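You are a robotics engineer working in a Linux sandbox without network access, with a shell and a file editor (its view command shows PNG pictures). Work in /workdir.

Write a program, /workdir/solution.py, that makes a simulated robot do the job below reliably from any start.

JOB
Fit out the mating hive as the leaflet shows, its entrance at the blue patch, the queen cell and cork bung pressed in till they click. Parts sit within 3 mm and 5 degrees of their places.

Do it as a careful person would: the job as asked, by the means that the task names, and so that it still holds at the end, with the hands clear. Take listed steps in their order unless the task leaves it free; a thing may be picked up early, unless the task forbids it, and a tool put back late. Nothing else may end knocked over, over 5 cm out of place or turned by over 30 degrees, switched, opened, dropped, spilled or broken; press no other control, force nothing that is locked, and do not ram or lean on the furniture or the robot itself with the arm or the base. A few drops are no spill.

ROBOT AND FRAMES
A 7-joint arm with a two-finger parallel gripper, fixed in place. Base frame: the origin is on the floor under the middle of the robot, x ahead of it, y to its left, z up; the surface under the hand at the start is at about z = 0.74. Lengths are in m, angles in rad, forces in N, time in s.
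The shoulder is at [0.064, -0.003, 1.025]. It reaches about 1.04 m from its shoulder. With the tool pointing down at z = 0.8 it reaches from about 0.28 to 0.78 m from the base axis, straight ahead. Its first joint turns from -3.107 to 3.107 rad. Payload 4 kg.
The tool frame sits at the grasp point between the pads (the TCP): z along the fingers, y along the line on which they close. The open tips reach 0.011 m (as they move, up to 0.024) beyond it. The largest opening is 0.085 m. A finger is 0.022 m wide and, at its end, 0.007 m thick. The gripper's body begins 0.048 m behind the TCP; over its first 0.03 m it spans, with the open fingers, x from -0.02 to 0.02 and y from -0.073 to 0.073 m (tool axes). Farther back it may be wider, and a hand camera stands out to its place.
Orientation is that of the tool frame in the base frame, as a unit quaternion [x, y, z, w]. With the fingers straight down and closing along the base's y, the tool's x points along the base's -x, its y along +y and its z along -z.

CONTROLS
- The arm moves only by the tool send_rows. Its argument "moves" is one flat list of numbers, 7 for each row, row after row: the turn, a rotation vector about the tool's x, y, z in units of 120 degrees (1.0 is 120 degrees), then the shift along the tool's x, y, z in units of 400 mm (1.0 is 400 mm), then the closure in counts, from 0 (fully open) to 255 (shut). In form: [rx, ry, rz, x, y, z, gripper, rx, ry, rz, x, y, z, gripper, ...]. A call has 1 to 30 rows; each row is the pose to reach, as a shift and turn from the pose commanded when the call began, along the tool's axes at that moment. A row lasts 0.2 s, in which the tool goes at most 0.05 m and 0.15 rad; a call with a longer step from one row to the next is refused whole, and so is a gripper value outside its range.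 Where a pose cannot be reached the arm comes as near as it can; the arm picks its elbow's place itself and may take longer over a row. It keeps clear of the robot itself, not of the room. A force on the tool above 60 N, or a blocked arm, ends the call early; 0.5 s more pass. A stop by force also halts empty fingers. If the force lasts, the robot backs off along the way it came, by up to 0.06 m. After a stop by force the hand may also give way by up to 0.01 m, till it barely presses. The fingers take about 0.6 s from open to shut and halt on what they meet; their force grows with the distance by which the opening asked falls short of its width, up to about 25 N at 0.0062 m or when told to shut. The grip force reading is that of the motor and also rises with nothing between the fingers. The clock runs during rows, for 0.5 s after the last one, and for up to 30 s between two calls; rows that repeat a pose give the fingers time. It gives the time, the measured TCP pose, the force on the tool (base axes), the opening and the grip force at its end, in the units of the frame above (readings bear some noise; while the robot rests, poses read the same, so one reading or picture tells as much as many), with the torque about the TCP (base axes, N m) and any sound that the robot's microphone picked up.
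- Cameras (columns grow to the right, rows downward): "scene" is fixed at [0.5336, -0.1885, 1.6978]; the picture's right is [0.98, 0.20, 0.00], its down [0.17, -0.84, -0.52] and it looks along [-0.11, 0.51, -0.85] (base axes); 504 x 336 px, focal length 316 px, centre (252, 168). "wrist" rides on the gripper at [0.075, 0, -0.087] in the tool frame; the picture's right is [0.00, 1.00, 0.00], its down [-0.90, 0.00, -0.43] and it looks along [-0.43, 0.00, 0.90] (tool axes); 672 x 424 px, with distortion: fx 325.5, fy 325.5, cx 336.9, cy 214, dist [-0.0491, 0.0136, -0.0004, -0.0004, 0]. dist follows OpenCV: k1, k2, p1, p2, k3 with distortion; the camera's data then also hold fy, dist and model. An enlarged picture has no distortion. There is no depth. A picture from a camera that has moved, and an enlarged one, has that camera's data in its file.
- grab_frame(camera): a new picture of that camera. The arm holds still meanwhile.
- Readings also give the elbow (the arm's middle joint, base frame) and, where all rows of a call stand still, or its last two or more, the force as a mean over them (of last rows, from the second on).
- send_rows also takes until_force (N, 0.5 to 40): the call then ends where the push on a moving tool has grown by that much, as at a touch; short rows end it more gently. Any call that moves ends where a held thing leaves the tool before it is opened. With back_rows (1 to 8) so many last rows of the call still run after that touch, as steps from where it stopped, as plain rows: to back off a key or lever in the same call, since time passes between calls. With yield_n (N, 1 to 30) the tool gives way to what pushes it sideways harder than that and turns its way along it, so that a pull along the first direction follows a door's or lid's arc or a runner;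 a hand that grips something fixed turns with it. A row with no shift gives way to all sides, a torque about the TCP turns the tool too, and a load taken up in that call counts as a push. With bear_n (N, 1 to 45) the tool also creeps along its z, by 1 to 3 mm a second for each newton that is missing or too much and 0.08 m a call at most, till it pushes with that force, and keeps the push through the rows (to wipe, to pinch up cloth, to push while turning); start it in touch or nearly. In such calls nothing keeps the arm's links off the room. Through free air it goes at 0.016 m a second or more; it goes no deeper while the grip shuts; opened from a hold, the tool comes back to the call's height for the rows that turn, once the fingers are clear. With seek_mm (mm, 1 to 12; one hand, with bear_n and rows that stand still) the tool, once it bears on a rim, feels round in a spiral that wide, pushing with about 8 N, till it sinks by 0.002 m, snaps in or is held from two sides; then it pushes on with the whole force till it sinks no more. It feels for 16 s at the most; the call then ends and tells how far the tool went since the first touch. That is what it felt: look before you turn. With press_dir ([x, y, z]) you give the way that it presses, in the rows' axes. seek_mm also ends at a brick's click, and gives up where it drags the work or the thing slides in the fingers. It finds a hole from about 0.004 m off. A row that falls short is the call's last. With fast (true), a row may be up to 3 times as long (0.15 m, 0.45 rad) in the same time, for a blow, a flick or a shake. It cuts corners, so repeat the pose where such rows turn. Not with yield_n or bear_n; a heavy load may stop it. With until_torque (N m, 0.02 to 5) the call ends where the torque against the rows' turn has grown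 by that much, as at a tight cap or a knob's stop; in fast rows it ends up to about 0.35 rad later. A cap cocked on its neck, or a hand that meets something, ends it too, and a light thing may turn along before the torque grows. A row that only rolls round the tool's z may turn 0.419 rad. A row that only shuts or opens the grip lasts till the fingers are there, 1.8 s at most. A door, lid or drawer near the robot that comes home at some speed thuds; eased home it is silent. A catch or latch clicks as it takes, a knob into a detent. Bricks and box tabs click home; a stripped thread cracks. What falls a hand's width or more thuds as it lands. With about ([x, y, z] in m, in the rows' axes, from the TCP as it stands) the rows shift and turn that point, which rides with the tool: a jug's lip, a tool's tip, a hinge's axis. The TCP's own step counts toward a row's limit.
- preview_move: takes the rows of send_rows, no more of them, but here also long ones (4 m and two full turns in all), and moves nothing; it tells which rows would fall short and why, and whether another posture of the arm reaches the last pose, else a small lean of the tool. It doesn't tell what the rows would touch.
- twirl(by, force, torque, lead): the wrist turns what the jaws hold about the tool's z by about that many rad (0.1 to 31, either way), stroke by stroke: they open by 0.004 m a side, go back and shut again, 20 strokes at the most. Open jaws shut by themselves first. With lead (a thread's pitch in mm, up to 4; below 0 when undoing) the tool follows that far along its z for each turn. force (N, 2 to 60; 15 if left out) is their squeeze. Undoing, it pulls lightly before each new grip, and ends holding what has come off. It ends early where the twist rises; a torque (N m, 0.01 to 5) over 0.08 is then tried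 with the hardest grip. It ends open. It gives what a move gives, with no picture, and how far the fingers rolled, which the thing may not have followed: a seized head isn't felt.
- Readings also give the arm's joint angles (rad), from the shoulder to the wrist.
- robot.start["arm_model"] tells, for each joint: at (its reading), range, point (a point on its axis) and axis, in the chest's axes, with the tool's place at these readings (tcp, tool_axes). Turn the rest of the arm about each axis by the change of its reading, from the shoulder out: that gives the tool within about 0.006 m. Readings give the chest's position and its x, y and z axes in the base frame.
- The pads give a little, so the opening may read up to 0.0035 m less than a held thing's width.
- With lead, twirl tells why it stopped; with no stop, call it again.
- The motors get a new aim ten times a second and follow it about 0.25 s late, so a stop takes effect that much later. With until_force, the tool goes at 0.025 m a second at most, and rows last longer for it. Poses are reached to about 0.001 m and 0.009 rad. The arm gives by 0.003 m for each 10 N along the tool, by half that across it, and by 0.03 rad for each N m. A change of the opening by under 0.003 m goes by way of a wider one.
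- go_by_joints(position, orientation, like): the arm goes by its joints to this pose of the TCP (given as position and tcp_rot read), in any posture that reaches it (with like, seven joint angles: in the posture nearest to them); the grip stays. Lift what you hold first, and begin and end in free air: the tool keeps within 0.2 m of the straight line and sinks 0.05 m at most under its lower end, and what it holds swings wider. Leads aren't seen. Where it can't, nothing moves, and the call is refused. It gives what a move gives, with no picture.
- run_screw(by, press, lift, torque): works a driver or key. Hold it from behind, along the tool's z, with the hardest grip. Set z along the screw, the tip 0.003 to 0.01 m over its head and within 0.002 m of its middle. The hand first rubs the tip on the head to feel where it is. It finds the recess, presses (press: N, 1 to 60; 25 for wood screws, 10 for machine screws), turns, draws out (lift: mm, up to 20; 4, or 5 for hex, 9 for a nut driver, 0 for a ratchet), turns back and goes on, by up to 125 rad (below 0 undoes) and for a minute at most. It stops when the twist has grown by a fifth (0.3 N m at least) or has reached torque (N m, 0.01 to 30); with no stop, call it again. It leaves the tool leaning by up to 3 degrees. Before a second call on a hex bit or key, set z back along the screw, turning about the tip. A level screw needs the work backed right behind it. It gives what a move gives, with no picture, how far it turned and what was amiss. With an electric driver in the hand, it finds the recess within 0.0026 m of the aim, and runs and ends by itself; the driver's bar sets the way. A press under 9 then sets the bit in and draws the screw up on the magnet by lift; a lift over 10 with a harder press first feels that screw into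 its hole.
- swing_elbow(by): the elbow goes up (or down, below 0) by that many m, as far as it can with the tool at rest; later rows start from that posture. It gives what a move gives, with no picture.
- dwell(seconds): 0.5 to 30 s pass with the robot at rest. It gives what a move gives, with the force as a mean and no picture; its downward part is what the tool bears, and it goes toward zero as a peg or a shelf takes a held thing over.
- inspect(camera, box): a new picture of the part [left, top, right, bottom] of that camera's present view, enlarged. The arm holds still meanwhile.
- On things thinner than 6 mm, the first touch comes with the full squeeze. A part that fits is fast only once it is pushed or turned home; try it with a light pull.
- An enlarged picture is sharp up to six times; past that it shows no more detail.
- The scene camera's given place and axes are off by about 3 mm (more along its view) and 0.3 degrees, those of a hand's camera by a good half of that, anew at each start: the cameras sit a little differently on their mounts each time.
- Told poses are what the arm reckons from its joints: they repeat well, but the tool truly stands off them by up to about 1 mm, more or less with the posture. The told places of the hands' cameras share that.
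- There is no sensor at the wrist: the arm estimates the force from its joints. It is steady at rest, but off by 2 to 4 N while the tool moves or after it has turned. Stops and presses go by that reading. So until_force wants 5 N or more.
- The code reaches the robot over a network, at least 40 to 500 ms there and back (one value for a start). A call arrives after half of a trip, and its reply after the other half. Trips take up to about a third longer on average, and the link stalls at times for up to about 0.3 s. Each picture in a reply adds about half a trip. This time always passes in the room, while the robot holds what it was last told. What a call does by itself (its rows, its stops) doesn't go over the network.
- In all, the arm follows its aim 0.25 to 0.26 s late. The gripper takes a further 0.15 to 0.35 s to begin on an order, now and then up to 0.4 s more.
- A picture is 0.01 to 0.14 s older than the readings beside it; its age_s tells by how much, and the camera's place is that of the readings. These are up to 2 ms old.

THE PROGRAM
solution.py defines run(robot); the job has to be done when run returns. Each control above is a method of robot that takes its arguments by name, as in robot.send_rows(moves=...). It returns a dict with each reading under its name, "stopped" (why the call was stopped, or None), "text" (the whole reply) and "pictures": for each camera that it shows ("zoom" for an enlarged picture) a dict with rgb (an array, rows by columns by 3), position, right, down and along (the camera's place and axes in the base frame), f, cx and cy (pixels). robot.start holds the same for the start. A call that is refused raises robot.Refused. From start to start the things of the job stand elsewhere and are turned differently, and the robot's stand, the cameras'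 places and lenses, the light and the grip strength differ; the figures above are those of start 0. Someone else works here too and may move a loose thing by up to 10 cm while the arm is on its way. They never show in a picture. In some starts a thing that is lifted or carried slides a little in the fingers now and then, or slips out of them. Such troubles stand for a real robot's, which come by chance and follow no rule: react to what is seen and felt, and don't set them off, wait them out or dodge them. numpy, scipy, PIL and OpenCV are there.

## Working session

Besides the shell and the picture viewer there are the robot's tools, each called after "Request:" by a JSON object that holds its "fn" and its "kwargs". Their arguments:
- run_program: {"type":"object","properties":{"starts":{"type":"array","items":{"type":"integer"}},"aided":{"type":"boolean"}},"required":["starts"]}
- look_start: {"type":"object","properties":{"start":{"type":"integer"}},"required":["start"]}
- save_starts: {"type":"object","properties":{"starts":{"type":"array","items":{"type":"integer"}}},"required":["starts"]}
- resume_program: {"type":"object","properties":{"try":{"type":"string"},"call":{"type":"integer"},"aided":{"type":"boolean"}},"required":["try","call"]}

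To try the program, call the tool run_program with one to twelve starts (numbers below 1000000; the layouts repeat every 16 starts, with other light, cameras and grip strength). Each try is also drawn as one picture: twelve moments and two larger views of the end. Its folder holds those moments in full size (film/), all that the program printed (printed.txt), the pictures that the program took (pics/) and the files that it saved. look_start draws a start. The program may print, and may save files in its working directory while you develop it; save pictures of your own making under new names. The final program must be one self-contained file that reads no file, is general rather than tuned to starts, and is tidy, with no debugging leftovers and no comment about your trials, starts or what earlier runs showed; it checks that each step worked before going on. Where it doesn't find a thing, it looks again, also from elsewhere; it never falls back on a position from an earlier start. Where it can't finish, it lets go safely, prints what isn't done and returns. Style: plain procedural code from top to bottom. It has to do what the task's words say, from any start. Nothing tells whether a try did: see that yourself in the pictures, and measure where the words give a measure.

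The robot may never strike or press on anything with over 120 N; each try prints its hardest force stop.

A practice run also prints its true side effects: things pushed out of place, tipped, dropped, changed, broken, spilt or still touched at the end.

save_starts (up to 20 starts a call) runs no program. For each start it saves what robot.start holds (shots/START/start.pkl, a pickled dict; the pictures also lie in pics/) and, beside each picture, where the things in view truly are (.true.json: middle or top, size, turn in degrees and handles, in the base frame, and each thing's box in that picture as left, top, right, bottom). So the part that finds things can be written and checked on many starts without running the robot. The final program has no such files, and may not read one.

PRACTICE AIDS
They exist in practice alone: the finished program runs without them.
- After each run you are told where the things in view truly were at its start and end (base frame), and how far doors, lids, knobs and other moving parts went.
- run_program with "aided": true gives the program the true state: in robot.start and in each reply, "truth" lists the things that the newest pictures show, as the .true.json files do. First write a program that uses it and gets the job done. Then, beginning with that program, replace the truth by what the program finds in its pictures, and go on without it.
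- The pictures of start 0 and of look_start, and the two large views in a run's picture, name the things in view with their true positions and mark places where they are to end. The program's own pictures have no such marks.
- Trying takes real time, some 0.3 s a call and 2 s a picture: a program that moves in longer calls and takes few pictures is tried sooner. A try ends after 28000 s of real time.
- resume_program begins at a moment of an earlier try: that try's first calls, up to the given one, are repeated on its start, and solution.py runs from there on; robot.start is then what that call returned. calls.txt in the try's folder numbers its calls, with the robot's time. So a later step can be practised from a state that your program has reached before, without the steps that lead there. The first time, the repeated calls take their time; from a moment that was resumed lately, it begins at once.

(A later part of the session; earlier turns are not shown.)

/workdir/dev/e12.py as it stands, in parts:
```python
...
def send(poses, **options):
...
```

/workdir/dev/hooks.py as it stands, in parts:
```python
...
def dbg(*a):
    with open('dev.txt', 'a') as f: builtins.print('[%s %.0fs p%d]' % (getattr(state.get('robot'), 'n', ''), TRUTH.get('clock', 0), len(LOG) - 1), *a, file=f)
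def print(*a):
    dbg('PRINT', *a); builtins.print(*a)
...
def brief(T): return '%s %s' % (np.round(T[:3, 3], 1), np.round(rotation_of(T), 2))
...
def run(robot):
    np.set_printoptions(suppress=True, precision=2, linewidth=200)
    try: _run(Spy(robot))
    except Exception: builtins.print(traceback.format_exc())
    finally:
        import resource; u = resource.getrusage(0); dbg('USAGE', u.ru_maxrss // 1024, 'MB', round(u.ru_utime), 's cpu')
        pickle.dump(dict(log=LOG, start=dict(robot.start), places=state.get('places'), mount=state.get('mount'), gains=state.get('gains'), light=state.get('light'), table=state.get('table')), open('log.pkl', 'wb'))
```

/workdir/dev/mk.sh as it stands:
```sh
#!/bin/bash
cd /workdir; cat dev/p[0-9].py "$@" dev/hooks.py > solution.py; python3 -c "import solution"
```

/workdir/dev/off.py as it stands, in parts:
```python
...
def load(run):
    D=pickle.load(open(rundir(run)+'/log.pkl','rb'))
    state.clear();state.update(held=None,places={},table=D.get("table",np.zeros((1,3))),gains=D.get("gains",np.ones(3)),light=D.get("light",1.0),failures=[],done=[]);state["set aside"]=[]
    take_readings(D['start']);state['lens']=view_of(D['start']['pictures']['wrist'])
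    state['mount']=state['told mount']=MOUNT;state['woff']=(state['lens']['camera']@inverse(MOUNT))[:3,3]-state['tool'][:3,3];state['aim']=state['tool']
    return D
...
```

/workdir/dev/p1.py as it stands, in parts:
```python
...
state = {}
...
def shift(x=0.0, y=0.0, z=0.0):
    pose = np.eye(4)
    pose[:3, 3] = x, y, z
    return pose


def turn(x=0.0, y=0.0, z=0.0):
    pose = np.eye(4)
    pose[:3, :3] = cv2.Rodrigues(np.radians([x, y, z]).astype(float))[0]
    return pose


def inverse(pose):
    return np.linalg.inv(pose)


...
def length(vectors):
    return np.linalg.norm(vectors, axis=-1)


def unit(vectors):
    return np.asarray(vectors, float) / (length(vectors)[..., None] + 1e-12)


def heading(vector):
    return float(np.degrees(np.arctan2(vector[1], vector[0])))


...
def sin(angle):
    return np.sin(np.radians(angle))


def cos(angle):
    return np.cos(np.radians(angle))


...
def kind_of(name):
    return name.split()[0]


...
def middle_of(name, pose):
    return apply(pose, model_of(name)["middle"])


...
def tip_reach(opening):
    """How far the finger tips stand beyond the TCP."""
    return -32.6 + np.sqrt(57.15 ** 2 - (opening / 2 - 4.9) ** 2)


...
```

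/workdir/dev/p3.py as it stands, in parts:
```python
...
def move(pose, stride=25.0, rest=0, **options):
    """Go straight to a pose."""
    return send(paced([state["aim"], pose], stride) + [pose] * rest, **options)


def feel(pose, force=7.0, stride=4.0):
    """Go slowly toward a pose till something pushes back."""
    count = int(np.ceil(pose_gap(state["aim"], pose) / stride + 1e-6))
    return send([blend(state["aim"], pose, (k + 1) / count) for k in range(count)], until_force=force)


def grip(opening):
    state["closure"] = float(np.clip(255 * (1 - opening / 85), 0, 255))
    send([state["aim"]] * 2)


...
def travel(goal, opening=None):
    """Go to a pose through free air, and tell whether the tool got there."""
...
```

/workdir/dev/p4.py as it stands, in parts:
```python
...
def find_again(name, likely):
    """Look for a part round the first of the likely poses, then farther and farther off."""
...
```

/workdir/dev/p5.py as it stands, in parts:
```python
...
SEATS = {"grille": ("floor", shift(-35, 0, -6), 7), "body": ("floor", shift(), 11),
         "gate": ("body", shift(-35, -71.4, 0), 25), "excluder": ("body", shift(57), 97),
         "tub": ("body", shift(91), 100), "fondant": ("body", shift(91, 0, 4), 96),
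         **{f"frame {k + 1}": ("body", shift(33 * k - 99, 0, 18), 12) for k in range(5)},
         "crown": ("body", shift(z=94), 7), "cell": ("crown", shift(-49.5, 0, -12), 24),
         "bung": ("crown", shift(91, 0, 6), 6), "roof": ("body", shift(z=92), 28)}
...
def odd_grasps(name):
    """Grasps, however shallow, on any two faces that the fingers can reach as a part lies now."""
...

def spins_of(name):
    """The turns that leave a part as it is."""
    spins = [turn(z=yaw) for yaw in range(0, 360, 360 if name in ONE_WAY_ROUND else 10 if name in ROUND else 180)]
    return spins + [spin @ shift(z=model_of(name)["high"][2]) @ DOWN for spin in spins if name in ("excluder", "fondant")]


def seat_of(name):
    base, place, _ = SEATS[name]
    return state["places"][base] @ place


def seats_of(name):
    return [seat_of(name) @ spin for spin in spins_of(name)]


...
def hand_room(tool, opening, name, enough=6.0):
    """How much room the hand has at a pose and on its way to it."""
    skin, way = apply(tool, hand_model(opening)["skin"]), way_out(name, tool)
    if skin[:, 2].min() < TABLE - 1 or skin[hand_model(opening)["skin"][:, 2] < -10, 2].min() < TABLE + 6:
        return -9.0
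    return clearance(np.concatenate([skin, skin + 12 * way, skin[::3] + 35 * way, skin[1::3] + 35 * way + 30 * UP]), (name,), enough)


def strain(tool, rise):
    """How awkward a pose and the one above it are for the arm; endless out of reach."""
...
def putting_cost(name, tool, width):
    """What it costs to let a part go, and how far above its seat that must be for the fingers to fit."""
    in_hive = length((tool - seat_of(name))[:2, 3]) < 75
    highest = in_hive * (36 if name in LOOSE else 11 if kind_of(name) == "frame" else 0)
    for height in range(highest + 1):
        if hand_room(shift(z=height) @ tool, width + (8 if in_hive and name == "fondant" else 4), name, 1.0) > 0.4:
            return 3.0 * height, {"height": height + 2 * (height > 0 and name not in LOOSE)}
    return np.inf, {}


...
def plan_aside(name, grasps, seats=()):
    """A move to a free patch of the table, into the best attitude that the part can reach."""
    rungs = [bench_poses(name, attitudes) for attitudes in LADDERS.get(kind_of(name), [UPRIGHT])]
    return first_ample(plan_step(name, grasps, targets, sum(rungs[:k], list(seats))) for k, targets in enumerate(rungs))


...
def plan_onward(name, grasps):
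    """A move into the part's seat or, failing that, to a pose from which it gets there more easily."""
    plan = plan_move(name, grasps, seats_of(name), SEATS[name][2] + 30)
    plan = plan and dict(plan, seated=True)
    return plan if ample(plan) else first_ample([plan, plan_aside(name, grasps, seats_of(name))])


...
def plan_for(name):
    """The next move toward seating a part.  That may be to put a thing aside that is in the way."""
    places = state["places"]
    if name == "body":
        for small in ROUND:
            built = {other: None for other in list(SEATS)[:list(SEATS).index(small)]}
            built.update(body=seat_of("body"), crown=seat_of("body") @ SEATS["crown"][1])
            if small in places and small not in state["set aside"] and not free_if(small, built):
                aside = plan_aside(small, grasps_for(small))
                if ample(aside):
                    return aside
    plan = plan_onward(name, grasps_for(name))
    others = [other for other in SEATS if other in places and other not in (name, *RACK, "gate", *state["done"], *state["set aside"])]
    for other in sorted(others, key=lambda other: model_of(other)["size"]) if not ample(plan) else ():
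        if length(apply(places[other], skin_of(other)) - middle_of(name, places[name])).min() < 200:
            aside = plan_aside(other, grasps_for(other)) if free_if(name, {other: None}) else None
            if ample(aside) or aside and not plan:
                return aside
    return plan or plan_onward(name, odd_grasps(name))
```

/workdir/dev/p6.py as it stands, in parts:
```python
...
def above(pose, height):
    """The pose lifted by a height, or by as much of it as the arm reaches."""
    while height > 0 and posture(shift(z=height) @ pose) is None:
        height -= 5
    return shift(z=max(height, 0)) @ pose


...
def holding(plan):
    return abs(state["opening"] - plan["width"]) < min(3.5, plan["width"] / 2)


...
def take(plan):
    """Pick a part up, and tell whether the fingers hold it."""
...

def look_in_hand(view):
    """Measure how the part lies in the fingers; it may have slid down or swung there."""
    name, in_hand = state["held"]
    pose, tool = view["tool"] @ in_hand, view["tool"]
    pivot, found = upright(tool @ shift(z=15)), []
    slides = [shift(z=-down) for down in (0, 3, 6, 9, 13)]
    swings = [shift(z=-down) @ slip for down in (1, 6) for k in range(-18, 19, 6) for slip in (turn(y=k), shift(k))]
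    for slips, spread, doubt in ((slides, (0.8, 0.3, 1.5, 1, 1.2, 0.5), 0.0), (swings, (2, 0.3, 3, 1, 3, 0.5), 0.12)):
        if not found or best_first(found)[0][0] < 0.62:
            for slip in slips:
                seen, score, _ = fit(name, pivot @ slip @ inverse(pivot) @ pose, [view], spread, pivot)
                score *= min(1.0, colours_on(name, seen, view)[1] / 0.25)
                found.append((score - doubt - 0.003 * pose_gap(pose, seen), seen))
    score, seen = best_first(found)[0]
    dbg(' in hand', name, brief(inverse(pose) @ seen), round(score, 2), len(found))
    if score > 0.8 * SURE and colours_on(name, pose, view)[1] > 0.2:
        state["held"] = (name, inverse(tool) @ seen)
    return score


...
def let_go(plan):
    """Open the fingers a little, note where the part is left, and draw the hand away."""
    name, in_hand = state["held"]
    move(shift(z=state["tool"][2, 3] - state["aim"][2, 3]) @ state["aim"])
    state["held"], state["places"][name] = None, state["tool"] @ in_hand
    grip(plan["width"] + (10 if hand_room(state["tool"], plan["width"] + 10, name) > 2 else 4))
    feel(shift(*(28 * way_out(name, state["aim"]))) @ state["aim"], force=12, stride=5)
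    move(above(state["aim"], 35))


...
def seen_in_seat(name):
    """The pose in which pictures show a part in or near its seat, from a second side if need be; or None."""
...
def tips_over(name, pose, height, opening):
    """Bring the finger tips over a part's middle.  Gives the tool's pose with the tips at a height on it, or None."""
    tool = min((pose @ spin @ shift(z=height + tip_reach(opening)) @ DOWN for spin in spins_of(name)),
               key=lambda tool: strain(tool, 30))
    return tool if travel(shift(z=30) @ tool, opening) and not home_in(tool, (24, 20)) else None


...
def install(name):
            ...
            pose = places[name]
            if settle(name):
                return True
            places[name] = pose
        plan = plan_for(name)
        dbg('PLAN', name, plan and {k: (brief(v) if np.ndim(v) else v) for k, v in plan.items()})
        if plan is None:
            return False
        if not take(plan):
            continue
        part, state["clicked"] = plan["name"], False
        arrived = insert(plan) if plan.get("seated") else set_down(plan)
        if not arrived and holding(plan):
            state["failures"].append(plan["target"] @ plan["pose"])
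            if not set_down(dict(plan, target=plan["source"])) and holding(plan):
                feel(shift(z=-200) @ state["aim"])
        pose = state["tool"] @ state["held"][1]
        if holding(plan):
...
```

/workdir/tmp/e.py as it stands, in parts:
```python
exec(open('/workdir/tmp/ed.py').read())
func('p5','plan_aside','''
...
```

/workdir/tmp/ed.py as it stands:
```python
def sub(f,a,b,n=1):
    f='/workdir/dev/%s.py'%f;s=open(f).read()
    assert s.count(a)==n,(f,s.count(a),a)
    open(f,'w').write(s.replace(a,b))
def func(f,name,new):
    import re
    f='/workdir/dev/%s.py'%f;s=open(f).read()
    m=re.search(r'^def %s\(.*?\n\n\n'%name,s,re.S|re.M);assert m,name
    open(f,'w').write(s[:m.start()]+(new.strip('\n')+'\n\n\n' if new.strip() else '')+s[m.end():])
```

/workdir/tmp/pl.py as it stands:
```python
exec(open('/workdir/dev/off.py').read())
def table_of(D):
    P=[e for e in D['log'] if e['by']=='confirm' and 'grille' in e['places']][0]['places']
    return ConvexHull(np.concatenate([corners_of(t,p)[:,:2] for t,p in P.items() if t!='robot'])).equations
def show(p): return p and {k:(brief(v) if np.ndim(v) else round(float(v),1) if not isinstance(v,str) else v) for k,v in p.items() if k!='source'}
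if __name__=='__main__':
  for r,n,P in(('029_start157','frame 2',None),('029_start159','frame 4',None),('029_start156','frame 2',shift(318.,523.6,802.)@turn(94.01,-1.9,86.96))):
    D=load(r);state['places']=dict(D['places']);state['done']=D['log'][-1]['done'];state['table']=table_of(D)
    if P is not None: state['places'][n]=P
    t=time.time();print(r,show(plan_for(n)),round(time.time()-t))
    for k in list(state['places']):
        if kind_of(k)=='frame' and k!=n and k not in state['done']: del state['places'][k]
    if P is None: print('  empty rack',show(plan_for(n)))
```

```bash
cd /workdir && export OMP_NUM_THREADS=1 OPENBLAS_NUM_THREADS=1 && python3 - <<'E'
exec(open('/workdir/tmp/ed.py').read())
sub('p5','''def spins_of(name):''','''def inner_grasps(name):
    """Grasps on a frame from within, with the fingers spread between its side bars."""
    return [{"pose": shift(3, y, z) @ turn(y=tilt - 90) @ turn(z=flip) @ shift(z=-tip_reach(70)), "width": 70, "inner": True,
             "cost": 2 * abs(y) + abs(z - 44) + abs(tilt)}
            for y in range(-12, 13, 3) for z in (32, 44, 54) for tilt in (0, -10, 10) for flip in (0, 180)
            if kind_of(name) == "frame"]


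def spins_of(name):''')
sub('p5','''    return plan or plan_onward(name, odd_grasps(name))''','''    return plan or plan_onward(name, odd_grasps(name)) or plan_aside(name, inner_grasps(name), seats_of(name))''')
sub('p6','''def look_in_hand(view):''','''def fish_out(plan):
    """Pick a frame up from within, and tell whether the fingers hold it.  They shorten as they spread."""
    name, goal = plan["name"], plan["source"] @ plan["pose"]
    state["failures"].append(goal)
    if not travel(above(goal, 30), 40):
        return False
    for opening in (52, 60, 66, 85):
        stopped = feel(shift(z=-8) @ goal, force=6, stride=1)
        dbg(' fish', opening, str(stopped)[:40], brief(inverse(goal) @ state["tool"]), state["force"], state["opening"])
        grip(opening)
    dbg(' spread', brief(inverse(goal) @ state["tool"]), state["force"], state["opening"], state["reply"]["grip_force"])
    feel(above(state["aim"], 110), force=15)
    dbg(' lifted', brief(inverse(goal) @ state["tool"]), state["force"], state["opening"], state["reply"]["grip_force"])
    if holding(plan):
        in_hand = inverse(plan["pose"])
        state["held"] = (name, shift(y=-in_hand[1, 3]) @ in_hand)
        del state["places"][name]
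    else:
        find_again(name, [plan["source"]])
    return state["held"] is not None


def look_in_hand(view):''')
sub('p6','''    grip(plan["width"] + (10 if hand_room(state["tool"], plan["width"] + 10, name) > 2 else 4))''','''    grip(plan["width"] + (-8 if "inner" in plan else 10 if hand_room(state["tool"], plan["width"] + 10, name) > 2 else 4))''')
sub('p6','''        if not take(plan):
            continue''','''        if not (fish_out(plan) if "inner" in plan else take(plan)):
            continue''')
E
cat > dev/e13.py <<'E'


# experiments: fondant drag variants, frame planted flat in the body
def drag(variant, pose, way):
    tool = tips_over("fondant", pose, 80, 0)
    trace = []
    def mark(): trace.append(((state["tool"] - tool)[:3, 3] @ seat_of("fondant")[:3, :3]).round(1).tolist())
    if tool is not None and (feel(shift(z=3) @ tool) or feel(shift(z=-8) @ tool, force=6, stride=1)):
        mark()
        if variant == 0:
            send([shift(*(share * way)) @ state["aim"] for share in np.linspace(-1, 1.1, 14).clip(0)], bear_n=20)
        elif variant == 1:
            radii = np.r_[0, 0, 0, 0, 0, np.linspace(0, 3.5, 5), np.linspace(3.5, 0, 18), 0, 0]
            send([shift(*(np.clip(k / 4 - 1, 0, 1) * way + r * np.array([cos(60 * k), sin(60 * k)]))) @ state["aim"] for k, r in enumerate(radii)], bear_n=20)
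        else:
            aim = state["aim"]
            radii = np.r_[0, 0, np.linspace(0, 3.5, 4), np.linspace(3.5, 0, 18), 0]
            send([shift(*(np.clip(k / 3 - 0.4, 0, 1) * way + r * np.array([cos(60 * k), sin(60 * k)])), -2.5) @ aim for k, r in enumerate(radii)])
        mark(); trace.append(state["force"].tolist())
        if variant < 2: state["aim"] = state["tool"]
        move(shift(z=9) @ state["aim"], 6, rest=1); mark()
    move(above(state["aim"], 71))
    return trace
def plant(name, rng):
    plan = plan_for(name)
    if not take(plan): return
    side = rng.choice([-1, 1]); x = rng.uniform(-50, -14) if name == "frame 1" else rng.uniform(-24, -12)
    target = state["places"]["body"] @ shift(x, rng.uniform(34, 44) * side, 14) @ turn(x=28 * side) @ turn(z=90)
    tool = min((target @ spin @ inverse(state["held"][1]) for spin in spins_of(name)), key=lambda t: strain(t, 100))
    dbg('PLANT', side, x, travel(above(tool, 100)), feel(tool))
    state["held"] = None
    grip(30); move(state["aim"] @ shift(z=-50)); move(above(state["aim"], 80))
    find_again(name, [target])
_install = install
def install(name):
    rng = state.setdefault("rng", np.random.default_rng(int(state["robot"].start["pictures"]["wrist"]["rgb"].sum())))
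    which = state.setdefault("which", "frame %d" % rng.integers(1, 3))
    if name == "gate": state["places"].pop("gate", None); return True
    if name == which: plant(name, rng)
    ok = _install(name)
    dbg('RESULT', name, ok)
    if name == "fondant" and ok:
        seat = seat_of(name); pose = seen_in_seat(name)
        for k in range(9):
            if pose is None: break
            goal = seat @ shift(*(1.1 * unit(rng.normal(size=2))))
            way = (goal - pose)[:2, 3]
            trace = drag(k % 3, pose, way)
            new = seen_in_seat(name)
            if new is not None: dbg('DRAG', [k % 3, (np.r_[way, 0] @ seat[:3, :2]).round(1).tolist(), ((new - pose)[:3, 3] @ seat[:3, :2]).round(1).tolist(), round(heading((inverse(pose) @ new)[:3, 0]), 1), trace])
            pose = new
    return ok and name != which
E
dev/mk.sh dev/e13.py && cat > tmp/t.py <<'E'
__name__='x';exec(open('/workdir/tmp/pl.py').read())
D=load('041_start179');state['places']=dict(D['places']);state['done']=D['log'][-1]['done']
n='frame 2';P=state['places'];print(brief(inverse(P['body'])@P[n]),middle_of(n,inverse(P['body'])@P[n]))
t=time.time();p=plan_for(n);print(show(p),time.time()-t)
if p: print(brief(inverse(P['body'])@p['source']@p['pose']))
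E
python3 tmp/t.py
```

```text
[-9.82 34.04 25.87] [ 85.06  72.47 -72.73] [-17.48  -4.52  18.49]
{'pose': '[18.98  0.   44.  ] [-127.28   -0.    127.28]', 'width': 70.0, 'inner': 1.0, 'cost': 74.9, 'name': 'frame 2', 'target': '[429.78 256.89 749.  ] [ 76.58 -64.26  76.58]', 'opening': 73.0, 'room': 1.2, 'height': 0.0} 22.99115800857544
[-18.24 -11.94  36.39] [-132.25 -108.94  -10.34]
```

Request:
{"fn": "run_program", "kwargs": {"starts": [176,178,179,181,182,184,185,187], "aided": true}}

```text
start 176: the program ran to its end; ended at 279 s after 164 calls; force stops 0; side effects: mh excluder is still touched; picture: runs/042_start176/film.png
truly, at the start (base frame, m): hive body middle [0.164, 0.793, 0.79], turned 131.0 degrees; floor grille middle [0.201, 0.41, 0.748], turned -50.0 degrees; feeder tub middle [0.41, 0.248, 0.786], turned -43.0 degrees; comb frame middle [0.58, 0.346, 0.788], turned -45.0 degrees; fondant block middle [0.341, 0.273, 0.78], turned -47.0 degrees; comb frame middle [0.608, 0.318, 0.788], turned -45.0 degrees; comb frame middle [0.636, 0.29, 0.788], turned -45.0 degrees; comb frame middle [0.665, 0.262, 0.788], turned -45.0 degrees; entrance gate middle [0.269, 0.332, 0.771], turned -45.0 degrees; comb frame middle [0.693, 0.233, 0.788], turned -45.0 degrees; crown board middle [0.551, 0.117, 0.753], turned -43.0 degrees; hive roof middle [0.051, 0.634, 0.769], turned -45.0 degrees; queen excluder middle [0.726, 0.2, 0.796], turned -45.0 degrees; queen cell middle [0.258, 0.463, 0.762], turned 45.0 degrees; cork bung middle [0.334, 0.386, 0.75], turned 36.0 degrees
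truly, at the end (base frame, m): hive body middle [0.438, 0.481, 0.82], turned -45.0 degrees; floor grille middle [0.417, 0.509, 0.772], turned -45.0 degrees; feeder tub middle [0.41, 0.248, 0.786], turned -43.0 degrees; comb frame middle [0.58, 0.346, 0.788], turned -45.0 degrees; fondant block middle [0.341, 0.273, 0.78], turned -47.0 degrees; comb frame middle [0.608, 0.318, 0.788], turned -45.0 degrees; comb frame middle [0.636, 0.29, 0.788], turned -45.0 degrees; comb frame middle [0.665, 0.262, 0.788], turned -45.0 degrees; entrance gate middle [0.269, 0.332, 0.771], turned -45.0 degrees; comb frame middle [0.693, 0.233, 0.788], turned -45.0 degrees; crown board middle [0.551, 0.117, 0.753], turned -43.0 degrees; hive roof middle [0.051, 0.634, 0.769], turned -45.0 degrees; queen excluder middle [0.482, 0.446, 0.934], turned -45.0 degrees; queen cell middle [0.258, 0.463, 0.762], turned 45.0 degrees; cork bung middle [0.334, 0.386, 0.75], turned 36.0 degrees; leaflet middle [0.604, 0.614, 0.873], turned -38.0 degrees
Traceback (most recent call last):
  File "solution.py", line 2064, in run
    try: _run(Spy(robot))
         ~~~~^^^^^^^^^^^^
  File "solution.py", line 1959, in run
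    if not install(name):
           ~~~~~~~^^^^^^
  File "solution.py", line 2004, in install
    ok = _install(name)
  File "solution.py", line 1924, in install
    arrived = insert(plan) if plan.get("seated") else set_down(plan)
              ~~~~~~^^^^^^
  File "solution.py", line 1776, in insert
    look_at_work(name)
    ~~~~~~~~~~~~^^^^^^
  File "solution.py", line 1741, in look_at_work
    state["places"][part] = change @ state["places"][part]
                                     ~~~~~~~~~~~~~~~^^^^^^
KeyError: 'gate'

start 178: the program ran to its end; ended at 324 s after 167 calls; force stops 0; side effects: mh excluder is still touched; picture: runs/042_start178/film.png
truly, at the start (base frame, m): hive body middle [0.532, 0.32, 0.79], turned -87.0 degrees; floor grille middle [0.285, 0.168, 0.748], turned -100.0 degrees; feeder tub middle [0.303, -0.105, 0.786], turned 91.0 degrees; comb frame middle [0.505, -0.165, 0.788], turned -90.0 degrees; fondant block middle [0.333, -0.034, 0.78], turned -84.0 degrees; comb frame middle [0.505, -0.205, 0.788], turned -90.0 degrees; comb frame middle [0.505, -0.245, 0.788], turned -90.0 degrees; comb frame middle [0.505, -0.285, 0.788], turned -90.0 degrees; entrance gate middle [0.275, 0.045, 0.771], turned -90.0 degrees; comb frame middle [0.505, -0.325, 0.788], turned -90.0 degrees; crown board middle [0.346, -0.312, 0.753], turned -88.0 degrees; hive roof middle [0.338, 0.399, 0.769], turned -89.0 degrees; queen excluder middle [0.505, -0.372, 0.796], turned -90.0 degrees; queen cell middle [0.363, 0.07, 0.759], turned -57.0 degrees; cork bung middle [0.366, 0.039, 0.75], turned -8.0 degrees
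truly, at the end (base frame, m): hive body middle [0.5, 0.03, 0.82], turned -90.0 degrees; floor grille middle [0.505, 0.065, 0.772], turned -90.0 degrees; feeder tub middle [0.303, -0.105, 0.786], turned 91.0 degrees; comb frame middle [0.505, -0.165, 0.788], turned -90.0 degrees; fondant block middle [0.333, -0.034, 0.78], turned -84.0 degrees; comb frame middle [0.505, -0.205, 0.788], turned -90.0 degrees; comb frame middle [0.505, -0.245, 0.788], turned -90.0 degrees; comb frame middle [0.505, -0.285, 0.788], turned -90.0 degrees; entrance gate middle [0.275, 0.045, 0.771], turned -90.0 degrees; comb frame middle [0.505, -0.325, 0.788], turned -90.0 degrees; crown board middle [0.346, -0.312, 0.753], turned -88.0 degrees; hive roof middle [0.338, 0.399, 0.769], turned -89.0 degrees; queen excluder middle [0.505, -0.027, 0.933], turned -90.0 degrees; queen cell middle [0.363, 0.07, 0.759], turned -57.0 degrees; cork bung middle [0.366, 0.039, 0.75], turned -8.0 degrees; leaflet middle [0.78, 0.011, 0.873], turned -106.0 degrees
Traceback (most recent call last):
  File "solution.py", line 2064, in run
    try: _run(Spy(robot))
         ~~~~^^^^^^^^^^^^
  File "solution.py", line 1959, in run
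    if not install(name):
           ~~~~~~~^^^^^^
  File "solution.py", line 2004, in install
    ok = _install(name)
  File "solution.py", line 1924, in install
    arrived = insert(plan) if plan.get("seated") else set_down(plan)
              ~~~~~~^^^^^^
  File "solution.py", line 1776, in insert
    look_at_work(name)
    ~~~~~~~~~~~~^^^^^^
  File "solution.py", line 1741, in look_at_work
    state["places"][part] = change @ state["places"][part]
                                     ~~~~~~~~~~~~~~~^^^^^^
KeyError: 'gate'

start 179: the program ran to its end; ended at 392 s after 233 calls; force stops 0; side effects: mh excluder is still touched; picture: runs/042_start179/film.png
truly, at the start (base frame, m): hive body middle [0.241, 0.764, 0.79], turned -46.0 degrees; floor grille middle [0.226, 0.416, 0.748], turned -49.0 degrees; feeder tub middle [0.446, 0.209, 0.786], turned -48.0 degrees; comb frame middle [0.58, 0.346, 0.788], turned -45.0 degrees; fondant block middle [0.369, 0.329, 0.78], turned -62.0 degrees; comb frame middle [0.608, 0.318, 0.788], turned -45.0 degrees; comb frame middle [0.636, 0.29, 0.788], turned -45.0 degrees; comb frame middle [0.665, 0.261, 0.788], turned -45.0 degrees; entrance gate middle [0.269, 0.332, 0.771], turned -45.0 degrees; comb frame middle [0.693, 0.233, 0.788], turned -45.0 degrees; crown board middle [0.615, 0.072, 0.753], turned -38.0 degrees; hive roof middle [0.07, 0.641, 0.769], turned -41.0 degrees; queen excluder middle [0.726, 0.2, 0.796], turned -45.0 degrees; queen cell middle [0.235, 0.579, 0.759], turned -128.0 degrees; cork bung middle [0.453, 0.65, 0.75], turned 95.0 degrees
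truly, at the end (base frame, m): hive body middle [0.439, 0.481, 0.82], turned -45.0 degrees; floor grille middle [0.417, 0.509, 0.772], turned -45.0 degrees; feeder tub middle [0.446, 0.209, 0.786], turned -48.0 degrees; comb frame middle [0.58, 0.346, 0.788], turned -45.0 degrees; fondant block middle [0.369, 0.329, 0.78], turned -62.0 degrees; comb frame middle [0.608, 0.318, 0.788], turned -45.0 degrees; comb frame middle [0.636, 0.29, 0.788], turned -45.0 degrees; comb frame middle [0.665, 0.261, 0.788], turned -45.0 degrees; entrance gate middle [0.269, 0.332, 0.771], turned -45.0 degrees; comb frame middle [0.693, 0.233, 0.788], turned -45.0 degrees; crown board middle [0.615, 0.072, 0.753], turned -38.0 degrees; hive roof middle [0.07, 0.641, 0.769], turned -41.0 degrees; queen excluder middle [0.483, 0.445, 0.934], turned -45.0 degrees; queen cell middle [0.235, 0.579, 0.759], turned -128.0 degrees; cork bung middle [0.289, 0.398, 0.75], turned 98.0 degrees; leaflet middle [0.681, 0.633, 0.873], turned -43.0 degrees
Traceback (most recent call last):
  File "solution.py", line 2064, in run
    try: _run(Spy(robot))
         ~~~~^^^^^^^^^^^^
  File "solution.py", line 1959, in run
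    if not install(name):
           ~~~~~~~^^^^^^
  File "solution.py", line 2004, in install
    ok = _install(name)
  File "solution.py", line 1924, in install
    arrived = insert(plan) if plan.get("seated") else set_down(plan)
              ~~~~~~^^^^^^
  File "solution.py", line 1776, in insert
    look_at_work(name)
    ~~~~~~~~~~~~^^^^^^
  File "solution.py", line 1741, in look_at_work
    state["places"][part] = change @ state["places"][part]
                                     ~~~~~~~~~~~~~~~^^^^^^
KeyError: 'gate'

start 181: the program ran to its end; ended at 291 s after 171 calls; force stops 0; side effects: mh excluder is still touched; picture: runs/042_start181/film.png
truly, at the start (base frame, m): hive body middle [0.604, 0.423, 0.79], turned 9.0 degrees; floor grille middle [0.282, 0.144, 0.748], turned -95.0 degrees; feeder tub middle [0.335, -0.135, 0.786], turned -99.0 degrees; comb frame middle [0.505, -0.165, 0.788], turned -90.0 degrees; fondant block middle [0.339, -0.032, 0.78], turned -76.0 degrees; comb frame middle [0.505, -0.205, 0.788], turned -90.0 degrees; comb frame middle [0.505, -0.245, 0.788], turned -90.0 degrees; comb frame middle [0.505, -0.285, 0.788], turned -90.0 degrees; entrance gate middle [0.275, 0.045, 0.771], turned -90.0 degrees; comb frame middle [0.505, -0.325, 0.788], turned -90.0 degrees; crown board middle [0.332, -0.335, 0.753], turned -81.0 degrees; hive roof middle [0.321, 0.369, 0.769], turned 83.0 degrees; queen excluder middle [0.505, -0.372, 0.796], turned -90.0 degrees; queen cell middle [0.36, 0.145, 0.762], turned 0.0 degrees; cork bung middle [0.358, 0.047, 0.75], turned -69.0 degrees; leaflet middle [0.759, 0.052, 0.873], turned -98.0 degrees
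truly, at the end (base frame, m): hive body middle [0.5, 0.03, 0.82], turned -90.0 degrees; floor grille middle [0.506, 0.066, 0.772], turned -90.0 degrees; feeder tub middle [0.335, -0.135, 0.786], turned -99.0 degrees; comb frame middle [0.505, -0.165, 0.788], turned -90.0 degrees; fondant block middle [0.339, -0.032, 0.78], turned -76.0 degrees; comb frame middle [0.505, -0.205, 0.788], turned -90.0 degrees; comb frame middle [0.505, -0.245, 0.788], turned -90.0 degrees; comb frame middle [0.505, -0.285, 0.788], turned -90.0 degrees; entrance gate middle [0.275, 0.045, 0.771], turned -90.0 degrees; comb frame middle [0.505, -0.325, 0.788], turned -90.0 degrees; crown board middle [0.332, -0.335, 0.753], turned -81.0 degrees; hive roof middle [0.321, 0.369, 0.769], turned 83.0 degrees; queen excluder middle [0.506, -0.027, 0.933], turned -90.0 degrees; queen cell middle [0.36, 0.145, 0.762], turned 0.0 degrees; cork bung middle [0.358, 0.047, 0.75], turned -69.0 degrees; leaflet middle [0.759, 0.052, 0.873], turned -98.0 degrees
Traceback (most recent call last):
  File "solution.py", line 2064, in run
    try: _run(Spy(robot))
         ~~~~^^^^^^^^^^^^
  File "solution.py", line 1959, in run
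    if not install(name):
           ~~~~~~~^^^^^^
  File "solution.py", line 2004, in install
    ok = _install(name)
  File "solution.py", line 1924, in install
    arrived = insert(plan) if plan.get("seated") else set_down(plan)
              ~~~~~~^^^^^^
  File "solution.py", line 1776, in insert
    look_at_work(name)
    ~~~~~~~~~~~~^^^^^^
  File "solution.py", line 1741, in look_at_work
    state["places"][part] = change @ state["places"][part]
                                     ~~~~~~~~~~~~~~~^^^^^^
KeyError: 'gate'

start 182: the program ran to its end; ended at 331 s after 172 calls; force stops 0; side effects: mh excluder is still touched; picture: runs/042_start182/film.png
truly, at the start (base frame, m): hive body middle [0.218, 0.747, 0.79], turned -42.0 degrees; floor grille middle [0.156, 0.445, 0.748], turned 49.0 degrees; feeder tub middle [0.368, 0.283, 0.786], turned -45.0 degrees; comb frame middle [0.545, 0.382, 0.788], turned -45.0 degrees; fondant block middle [0.334, 0.345, 0.78], turned -53.0 degrees; comb frame middle [0.573, 0.353, 0.788], turned -45.0 degrees; comb frame middle [0.601, 0.325, 0.788], turned -45.0 degrees; comb frame middle [0.629, 0.297, 0.788], turned -45.0 degrees; entrance gate middle [0.233, 0.368, 0.771], turned -45.0 degrees; comb frame middle [0.658, 0.269, 0.788], turned -45.0 degrees; crown board middle [0.52, 0.165, 0.753], turned -51.0 degrees; hive roof middle [0.044, 0.652, 0.769], turned -47.0 degrees; queen excluder middle [0.691, 0.235, 0.796], turned -45.0 degrees; queen cell middle [0.223, 0.498, 0.762], turned 45.0 degrees; cork bung middle [0.317, 0.425, 0.75], turned -33.0 degrees
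truly, at the end (base frame, m): hive body middle [0.403, 0.516, 0.82], turned -45.0 degrees; floor grille middle [0.381, 0.544, 0.772], turned 135.0 degrees; feeder tub middle [0.368, 0.283, 0.786], turned -45.0 degrees; comb frame middle [0.545, 0.382, 0.788], turned -45.0 degrees; fondant block middle [0.334, 0.345, 0.78], turned -53.0 degrees; comb frame middle [0.573, 0.353, 0.788], turned -45.0 degrees; comb frame middle [0.601, 0.325, 0.788], turned -45.0 degrees; comb frame middle [0.629, 0.297, 0.788], turned -45.0 degrees; entrance gate middle [0.233, 0.368, 0.771], turned -45.0 degrees; comb frame middle [0.658, 0.269, 0.788], turned -45.0 degrees; crown board middle [0.52, 0.165, 0.753], turned -51.0 degrees; hive roof middle [0.044, 0.652, 0.769], turned -47.0 degrees; queen excluder middle [0.447, 0.48, 0.933], turned -45.0 degrees; queen cell middle [0.223, 0.498, 0.762], turned 45.0 degrees; cork bung middle [0.317, 0.425, 0.75], turned -33.0 degrees; leaflet middle [0.555, 0.701, 0.873], turned -43.0 degrees
Traceback (most recent call last):
  File "solution.py", line 2064, in run
    try: _run(Spy(robot))
         ~~~~^^^^^^^^^^^^
  File "solution.py", line 1959, in run
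    if not install(name):
           ~~~~~~~^^^^^^
  File "solution.py", line 2004, in install
    ok = _install(name)
  File "solution.py", line 1924, in install
    arrived = insert(plan) if plan.get("seated") else set_down(plan)
              ~~~~~~^^^^^^
  File "solution.py", line 1776, in insert
    look_at_work(name)
    ~~~~~~~~~~~~^^^^^^
  File "solution.py", line 1741, in look_at_work
    state["places"][part] = change @ state["places"][part]
                                     ~~~~~~~~~~~~~~~^^^^^^
KeyError: 'gate'

start 184: the program ran to its end; ended at 454 s after 224 calls; force stops 0; side effects: mh excluder is still touched; picture: runs/042_start184/film.png
truly, at the start (base frame, m): hive body middle [0.594, 0.338, 0.79], turned 87.0 degrees; floor grille middle [0.332, 0.094, 0.748], turned -88.0 degrees; feeder tub middle [0.379, -0.195, 0.786], turned -101.0 degrees; comb frame middle [0.555, -0.215, 0.788], turned -90.0 degrees; fondant block middle [0.393, -0.089, 0.78], turned -91.0 degrees; comb frame middle [0.555, -0.255, 0.788], turned -90.0 degrees; comb frame middle [0.555, -0.295, 0.788], turned -90.0 degrees; comb frame middle [0.555, -0.335, 0.788], turned -90.0 degrees; entrance gate middle [0.325, -0.005, 0.771], turned -90.0 degrees; comb frame middle [0.555, -0.375, 0.788], turned -90.0 degrees; crown board middle [0.382, -0.388, 0.753], turned -93.0 degrees; hive roof middle [0.376, 0.313, 0.769], turned -92.0 degrees; queen excluder middle [0.555, -0.422, 0.796], turned -90.0 degrees; queen cell middle [0.481, 0.191, 0.759], turned -173.0 degrees; cork bung middle [0.421, -0.015, 0.75], turned 41.0 degrees
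truly, at the end (base frame, m): hive body middle [0.549, -0.02, 0.82], turned -90.0 degrees; floor grille middle [0.555, 0.015, 0.772], turned -90.0 degrees; feeder tub middle [0.379, -0.195, 0.786], turned -101.0 degrees; comb frame middle [0.555, -0.215, 0.788], turned -90.0 degrees; fondant block middle [0.393, -0.089, 0.78], turned -91.0 degrees; comb frame middle [0.555, -0.255, 0.788], turned -90.0 degrees; comb frame middle [0.555, -0.295, 0.788], turned -90.0 degrees; comb frame middle [0.555, -0.335, 0.788], turned -90.0 degrees; comb frame middle [0.555, -0.375, 0.788], turned -90.0 degrees; crown board middle [0.382, -0.388, 0.753], turned -93.0 degrees; hive roof middle [0.375, 0.314, 0.769], turned -93.0 degrees; queen excluder middle [0.554, -0.077, 0.933], turned -90.0 degrees; queen cell middle [0.481, 0.191, 0.759], turned -173.0 degrees; cork bung middle [0.421, -0.015, 0.75], turned 41.0 degrees; leaflet middle [0.836, -0.021, 0.873], turned -85.0 degrees
Traceback (most recent call last):
  File "solution.py", line 2064, in run
    try: _run(Spy(robot))
         ~~~~^^^^^^^^^^^^
  File "solution.py", line 1959, in run
    if not install(name):
           ~~~~~~~^^^^^^
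  File "solution.py", line 2004, in install
    ok = _install(name)
  File "solution.py", line 1924, in install
    arrived = insert(plan) if plan.get("seated") else set_down(plan)
              ~~~~~~^^^^^^
  File "solution.py", line 1776, in insert
    look_at_work(name)
    ~~~~~~~~~~~~^^^^^^
  File "solution.py", line 1741, in look_at_work
    state["places"][part] = change @ state["places"][part]
                                     ~~~~~~~~~~~~~~~^^^^^^
KeyError: 'gate'

start 185: the program ran to its end; ended at 314 s after 163 calls; force stops 0; side effects: mh excluder is still touched; picture: runs/042_start185/film.png
truly, at the start (base frame, m): hive body middle [0.299, 0.761, 0.79], turned -60.0 degrees; floor grille middle [0.28, 0.339, 0.748], turned -45.0 degrees; feeder tub middle [0.482, 0.188, 0.786], turned -51.0 degrees; comb frame middle [0.651, 0.276, 0.788], turned -45.0 degrees; fondant block middle [0.419, 0.229, 0.78], turned -37.0 degrees; comb frame middle [0.679, 0.247, 0.788], turned -45.0 degrees; comb frame middle [0.707, 0.219, 0.788], turned -45.0 degrees; comb frame middle [0.735, 0.191, 0.788], turned -45.0 degrees; entrance gate middle [0.339, 0.262, 0.771], turned -45.0 degrees; comb frame middle [0.764, 0.162, 0.788], turned -45.0 degrees; crown board middle [0.616, 0.055, 0.753], turned -50.0 degrees; hive roof middle [0.096, 0.665, 0.769], turned -44.0 degrees; queen excluder middle [0.797, 0.129, 0.796], turned -45.0 degrees; queen cell middle [0.267, 0.534, 0.759], turned -103.0 degrees; cork bung middle [0.346, 0.518, 0.75], turned -115.0 degrees
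truly, at the end (base frame, m): hive body middle [0.509, 0.41, 0.82], turned -45.0 degrees; floor grille middle [0.487, 0.439, 0.772], turned -45.0 degrees; feeder tub middle [0.482, 0.188, 0.786], turned -51.0 degrees; comb frame middle [0.651, 0.276, 0.788], turned -45.0 degrees; fondant block middle [0.419, 0.229, 0.78], turned -37.0 degrees; comb frame middle [0.679, 0.247, 0.788], turned -45.0 degrees; comb frame middle [0.707, 0.219, 0.788], turned -45.0 degrees; comb frame middle [0.735, 0.191, 0.788], turned -45.0 degrees; entrance gate middle [0.339, 0.262, 0.771], turned -45.0 degrees; comb frame middle [0.764, 0.162, 0.788], turned -45.0 degrees; crown board middle [0.616, 0.055, 0.753], turned -50.0 degrees; hive roof middle [0.096, 0.665, 0.769], turned -44.0 degrees; queen excluder middle [0.552, 0.374, 0.933], turned -45.0 degrees; queen cell middle [0.267, 0.534, 0.759], turned -103.0 degrees; cork bung middle [0.346, 0.518, 0.75], turned -115.0 degrees; leaflet middle [0.722, 0.491, 0.873], turned -49.0 degrees
Traceback (most recent call last):
  File "solution.py", line 2064, in run
    try: _run(Spy(robot))
         ~~~~^^^^^^^^^^^^
  File "solution.py", line 1959, in run
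    if not install(name):
           ~~~~~~~^^^^^^
  File "solution.py", line 2004, in install
    ok = _install(name)
  File "solution.py", line 1924, in install
    arrived = insert(plan) if plan.get("seated") else set_down(plan)
              ~~~~~~^^^^^^
  File "solution.py", line 1776, in insert
    look_at_work(name)
    ~~~~~~~~~~~~^^^^^^
  File "solution.py", line 1741, in look_at_work
    state["places"][part] = change @ state["places"][part]
                                     ~~~~~~~~~~~~~~~^^^^^^
KeyError: 'gate'

start 187: the program ran to its end; ended at 387 s after 207 calls; force stops 0; side effects: mh excluder is still touched; picture: runs/042_start187/film.png
truly, at the start (base frame, m): hive body middle [0.193, 0.729, 0.79], turned -49.0 degrees; floor grille middle [0.15, 0.386, 0.748], turned -41.0 degrees; feeder tub middle [0.638, 0.379, 0.786], turned -137.0 degrees; comb frame middle [0.545, 0.311, 0.788], turned -45.0 degrees; fondant block middle [0.346, 0.224, 0.78], turned -46.0 degrees; comb frame middle [0.573, 0.283, 0.788], turned -45.0 degrees; comb frame middle [0.601, 0.254, 0.788], turned -45.0 degrees; comb frame middle [0.629, 0.226, 0.788], turned -45.0 degrees; entrance gate middle [0.233, 0.297, 0.771], turned -45.0 degrees; comb frame middle [0.658, 0.198, 0.788], turned -45.0 degrees; crown board middle [0.523, 0.083, 0.753], turned -41.0 degrees; hive roof middle [0.039, 0.602, 0.769], turned -53.0 degrees; queen excluder middle [0.691, 0.164, 0.796], turned -45.0 degrees; queen cell middle [0.223, 0.428, 0.762], turned 45.0 degrees; cork bung middle [0.316, 0.313, 0.75], turned 133.0 degrees
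truly, at the end (base frame, m): hive body middle [0.404, 0.446, 0.82], turned -45.0 degrees; floor grille middle [0.381, 0.474, 0.772], turned -45.0 degrees; feeder tub middle [0.638, 0.379, 0.786], turned -137.0 degrees; comb frame middle [0.545, 0.311, 0.788], turned -45.0 degrees; fondant block middle [0.346, 0.224, 0.78], turned -46.0 degrees; comb frame middle [0.573, 0.283, 0.788], turned -45.0 degrees; comb frame middle [0.601, 0.254, 0.788], turned -45.0 degrees; comb frame middle [0.629, 0.226, 0.788], turned -45.0 degrees; entrance gate middle [0.233, 0.297, 0.771], turned -45.0 degrees; comb frame middle [0.658, 0.198, 0.788], turned -45.0 degrees; crown board middle [0.523, 0.083, 0.753], turned -41.0 degrees; hive roof middle [0.039, 0.602, 0.769], turned -53.0 degrees; queen excluder middle [0.448, 0.409, 0.933], turned -45.0 degrees; queen cell middle [0.223, 0.428, 0.762], turned 45.0 degrees; cork bung middle [0.316, 0.313, 0.75], turned 133.0 degrees; leaflet middle [0.615, 0.641, 0.873], turned -53.0 degrees
Traceback (most recent call last):
  File "solution.py", line 2064, in run
    try: _run(Spy(robot))
         ~~~~^^^^^^^^^^^^
  File "solution.py", line 1959, in run
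    if not install(name):
           ~~~~~~~^^^^^^
  File "solution.py", line 2004, in install
    ok = _install(name)
  File "solution.py", line 1924, in install
    arrived = insert(plan) if plan.get("seated") else set_down(plan)
              ~~~~~~^^^^^^
  File "solution.py", line 1776, in insert
    look_at_work(name)
    ~~~~~~~~~~~~^^^^^^
  File "solution.py", line 1741, in look_at_work
    state["places"][part] = change @ state["places"][part]
                                     ~~~~~~~~~~~~~~~^^^^^^
KeyError: 'gate'
```

```bash
cd /workdir && python3 - <<'E'
exec(open('/workdir/tmp/ed.py').read())
sub('e13','state["places"].pop("gate", None); return True','return True')
sub('p5','''length((tool - seat_of(name))[:2, 3]) < 75''','''length((tool - state["places"]["floor"] @ SEATS[name][1])[:2, 3]) < 75''')
sub('hooks','builtins.print(traceback.format_exc())','dbg(traceback.format_exc()); builtins.print("CRASH", traceback.format_exc()[-120:])')
E
dev/mk.sh dev/e13.py
```

```text
(no output)
```

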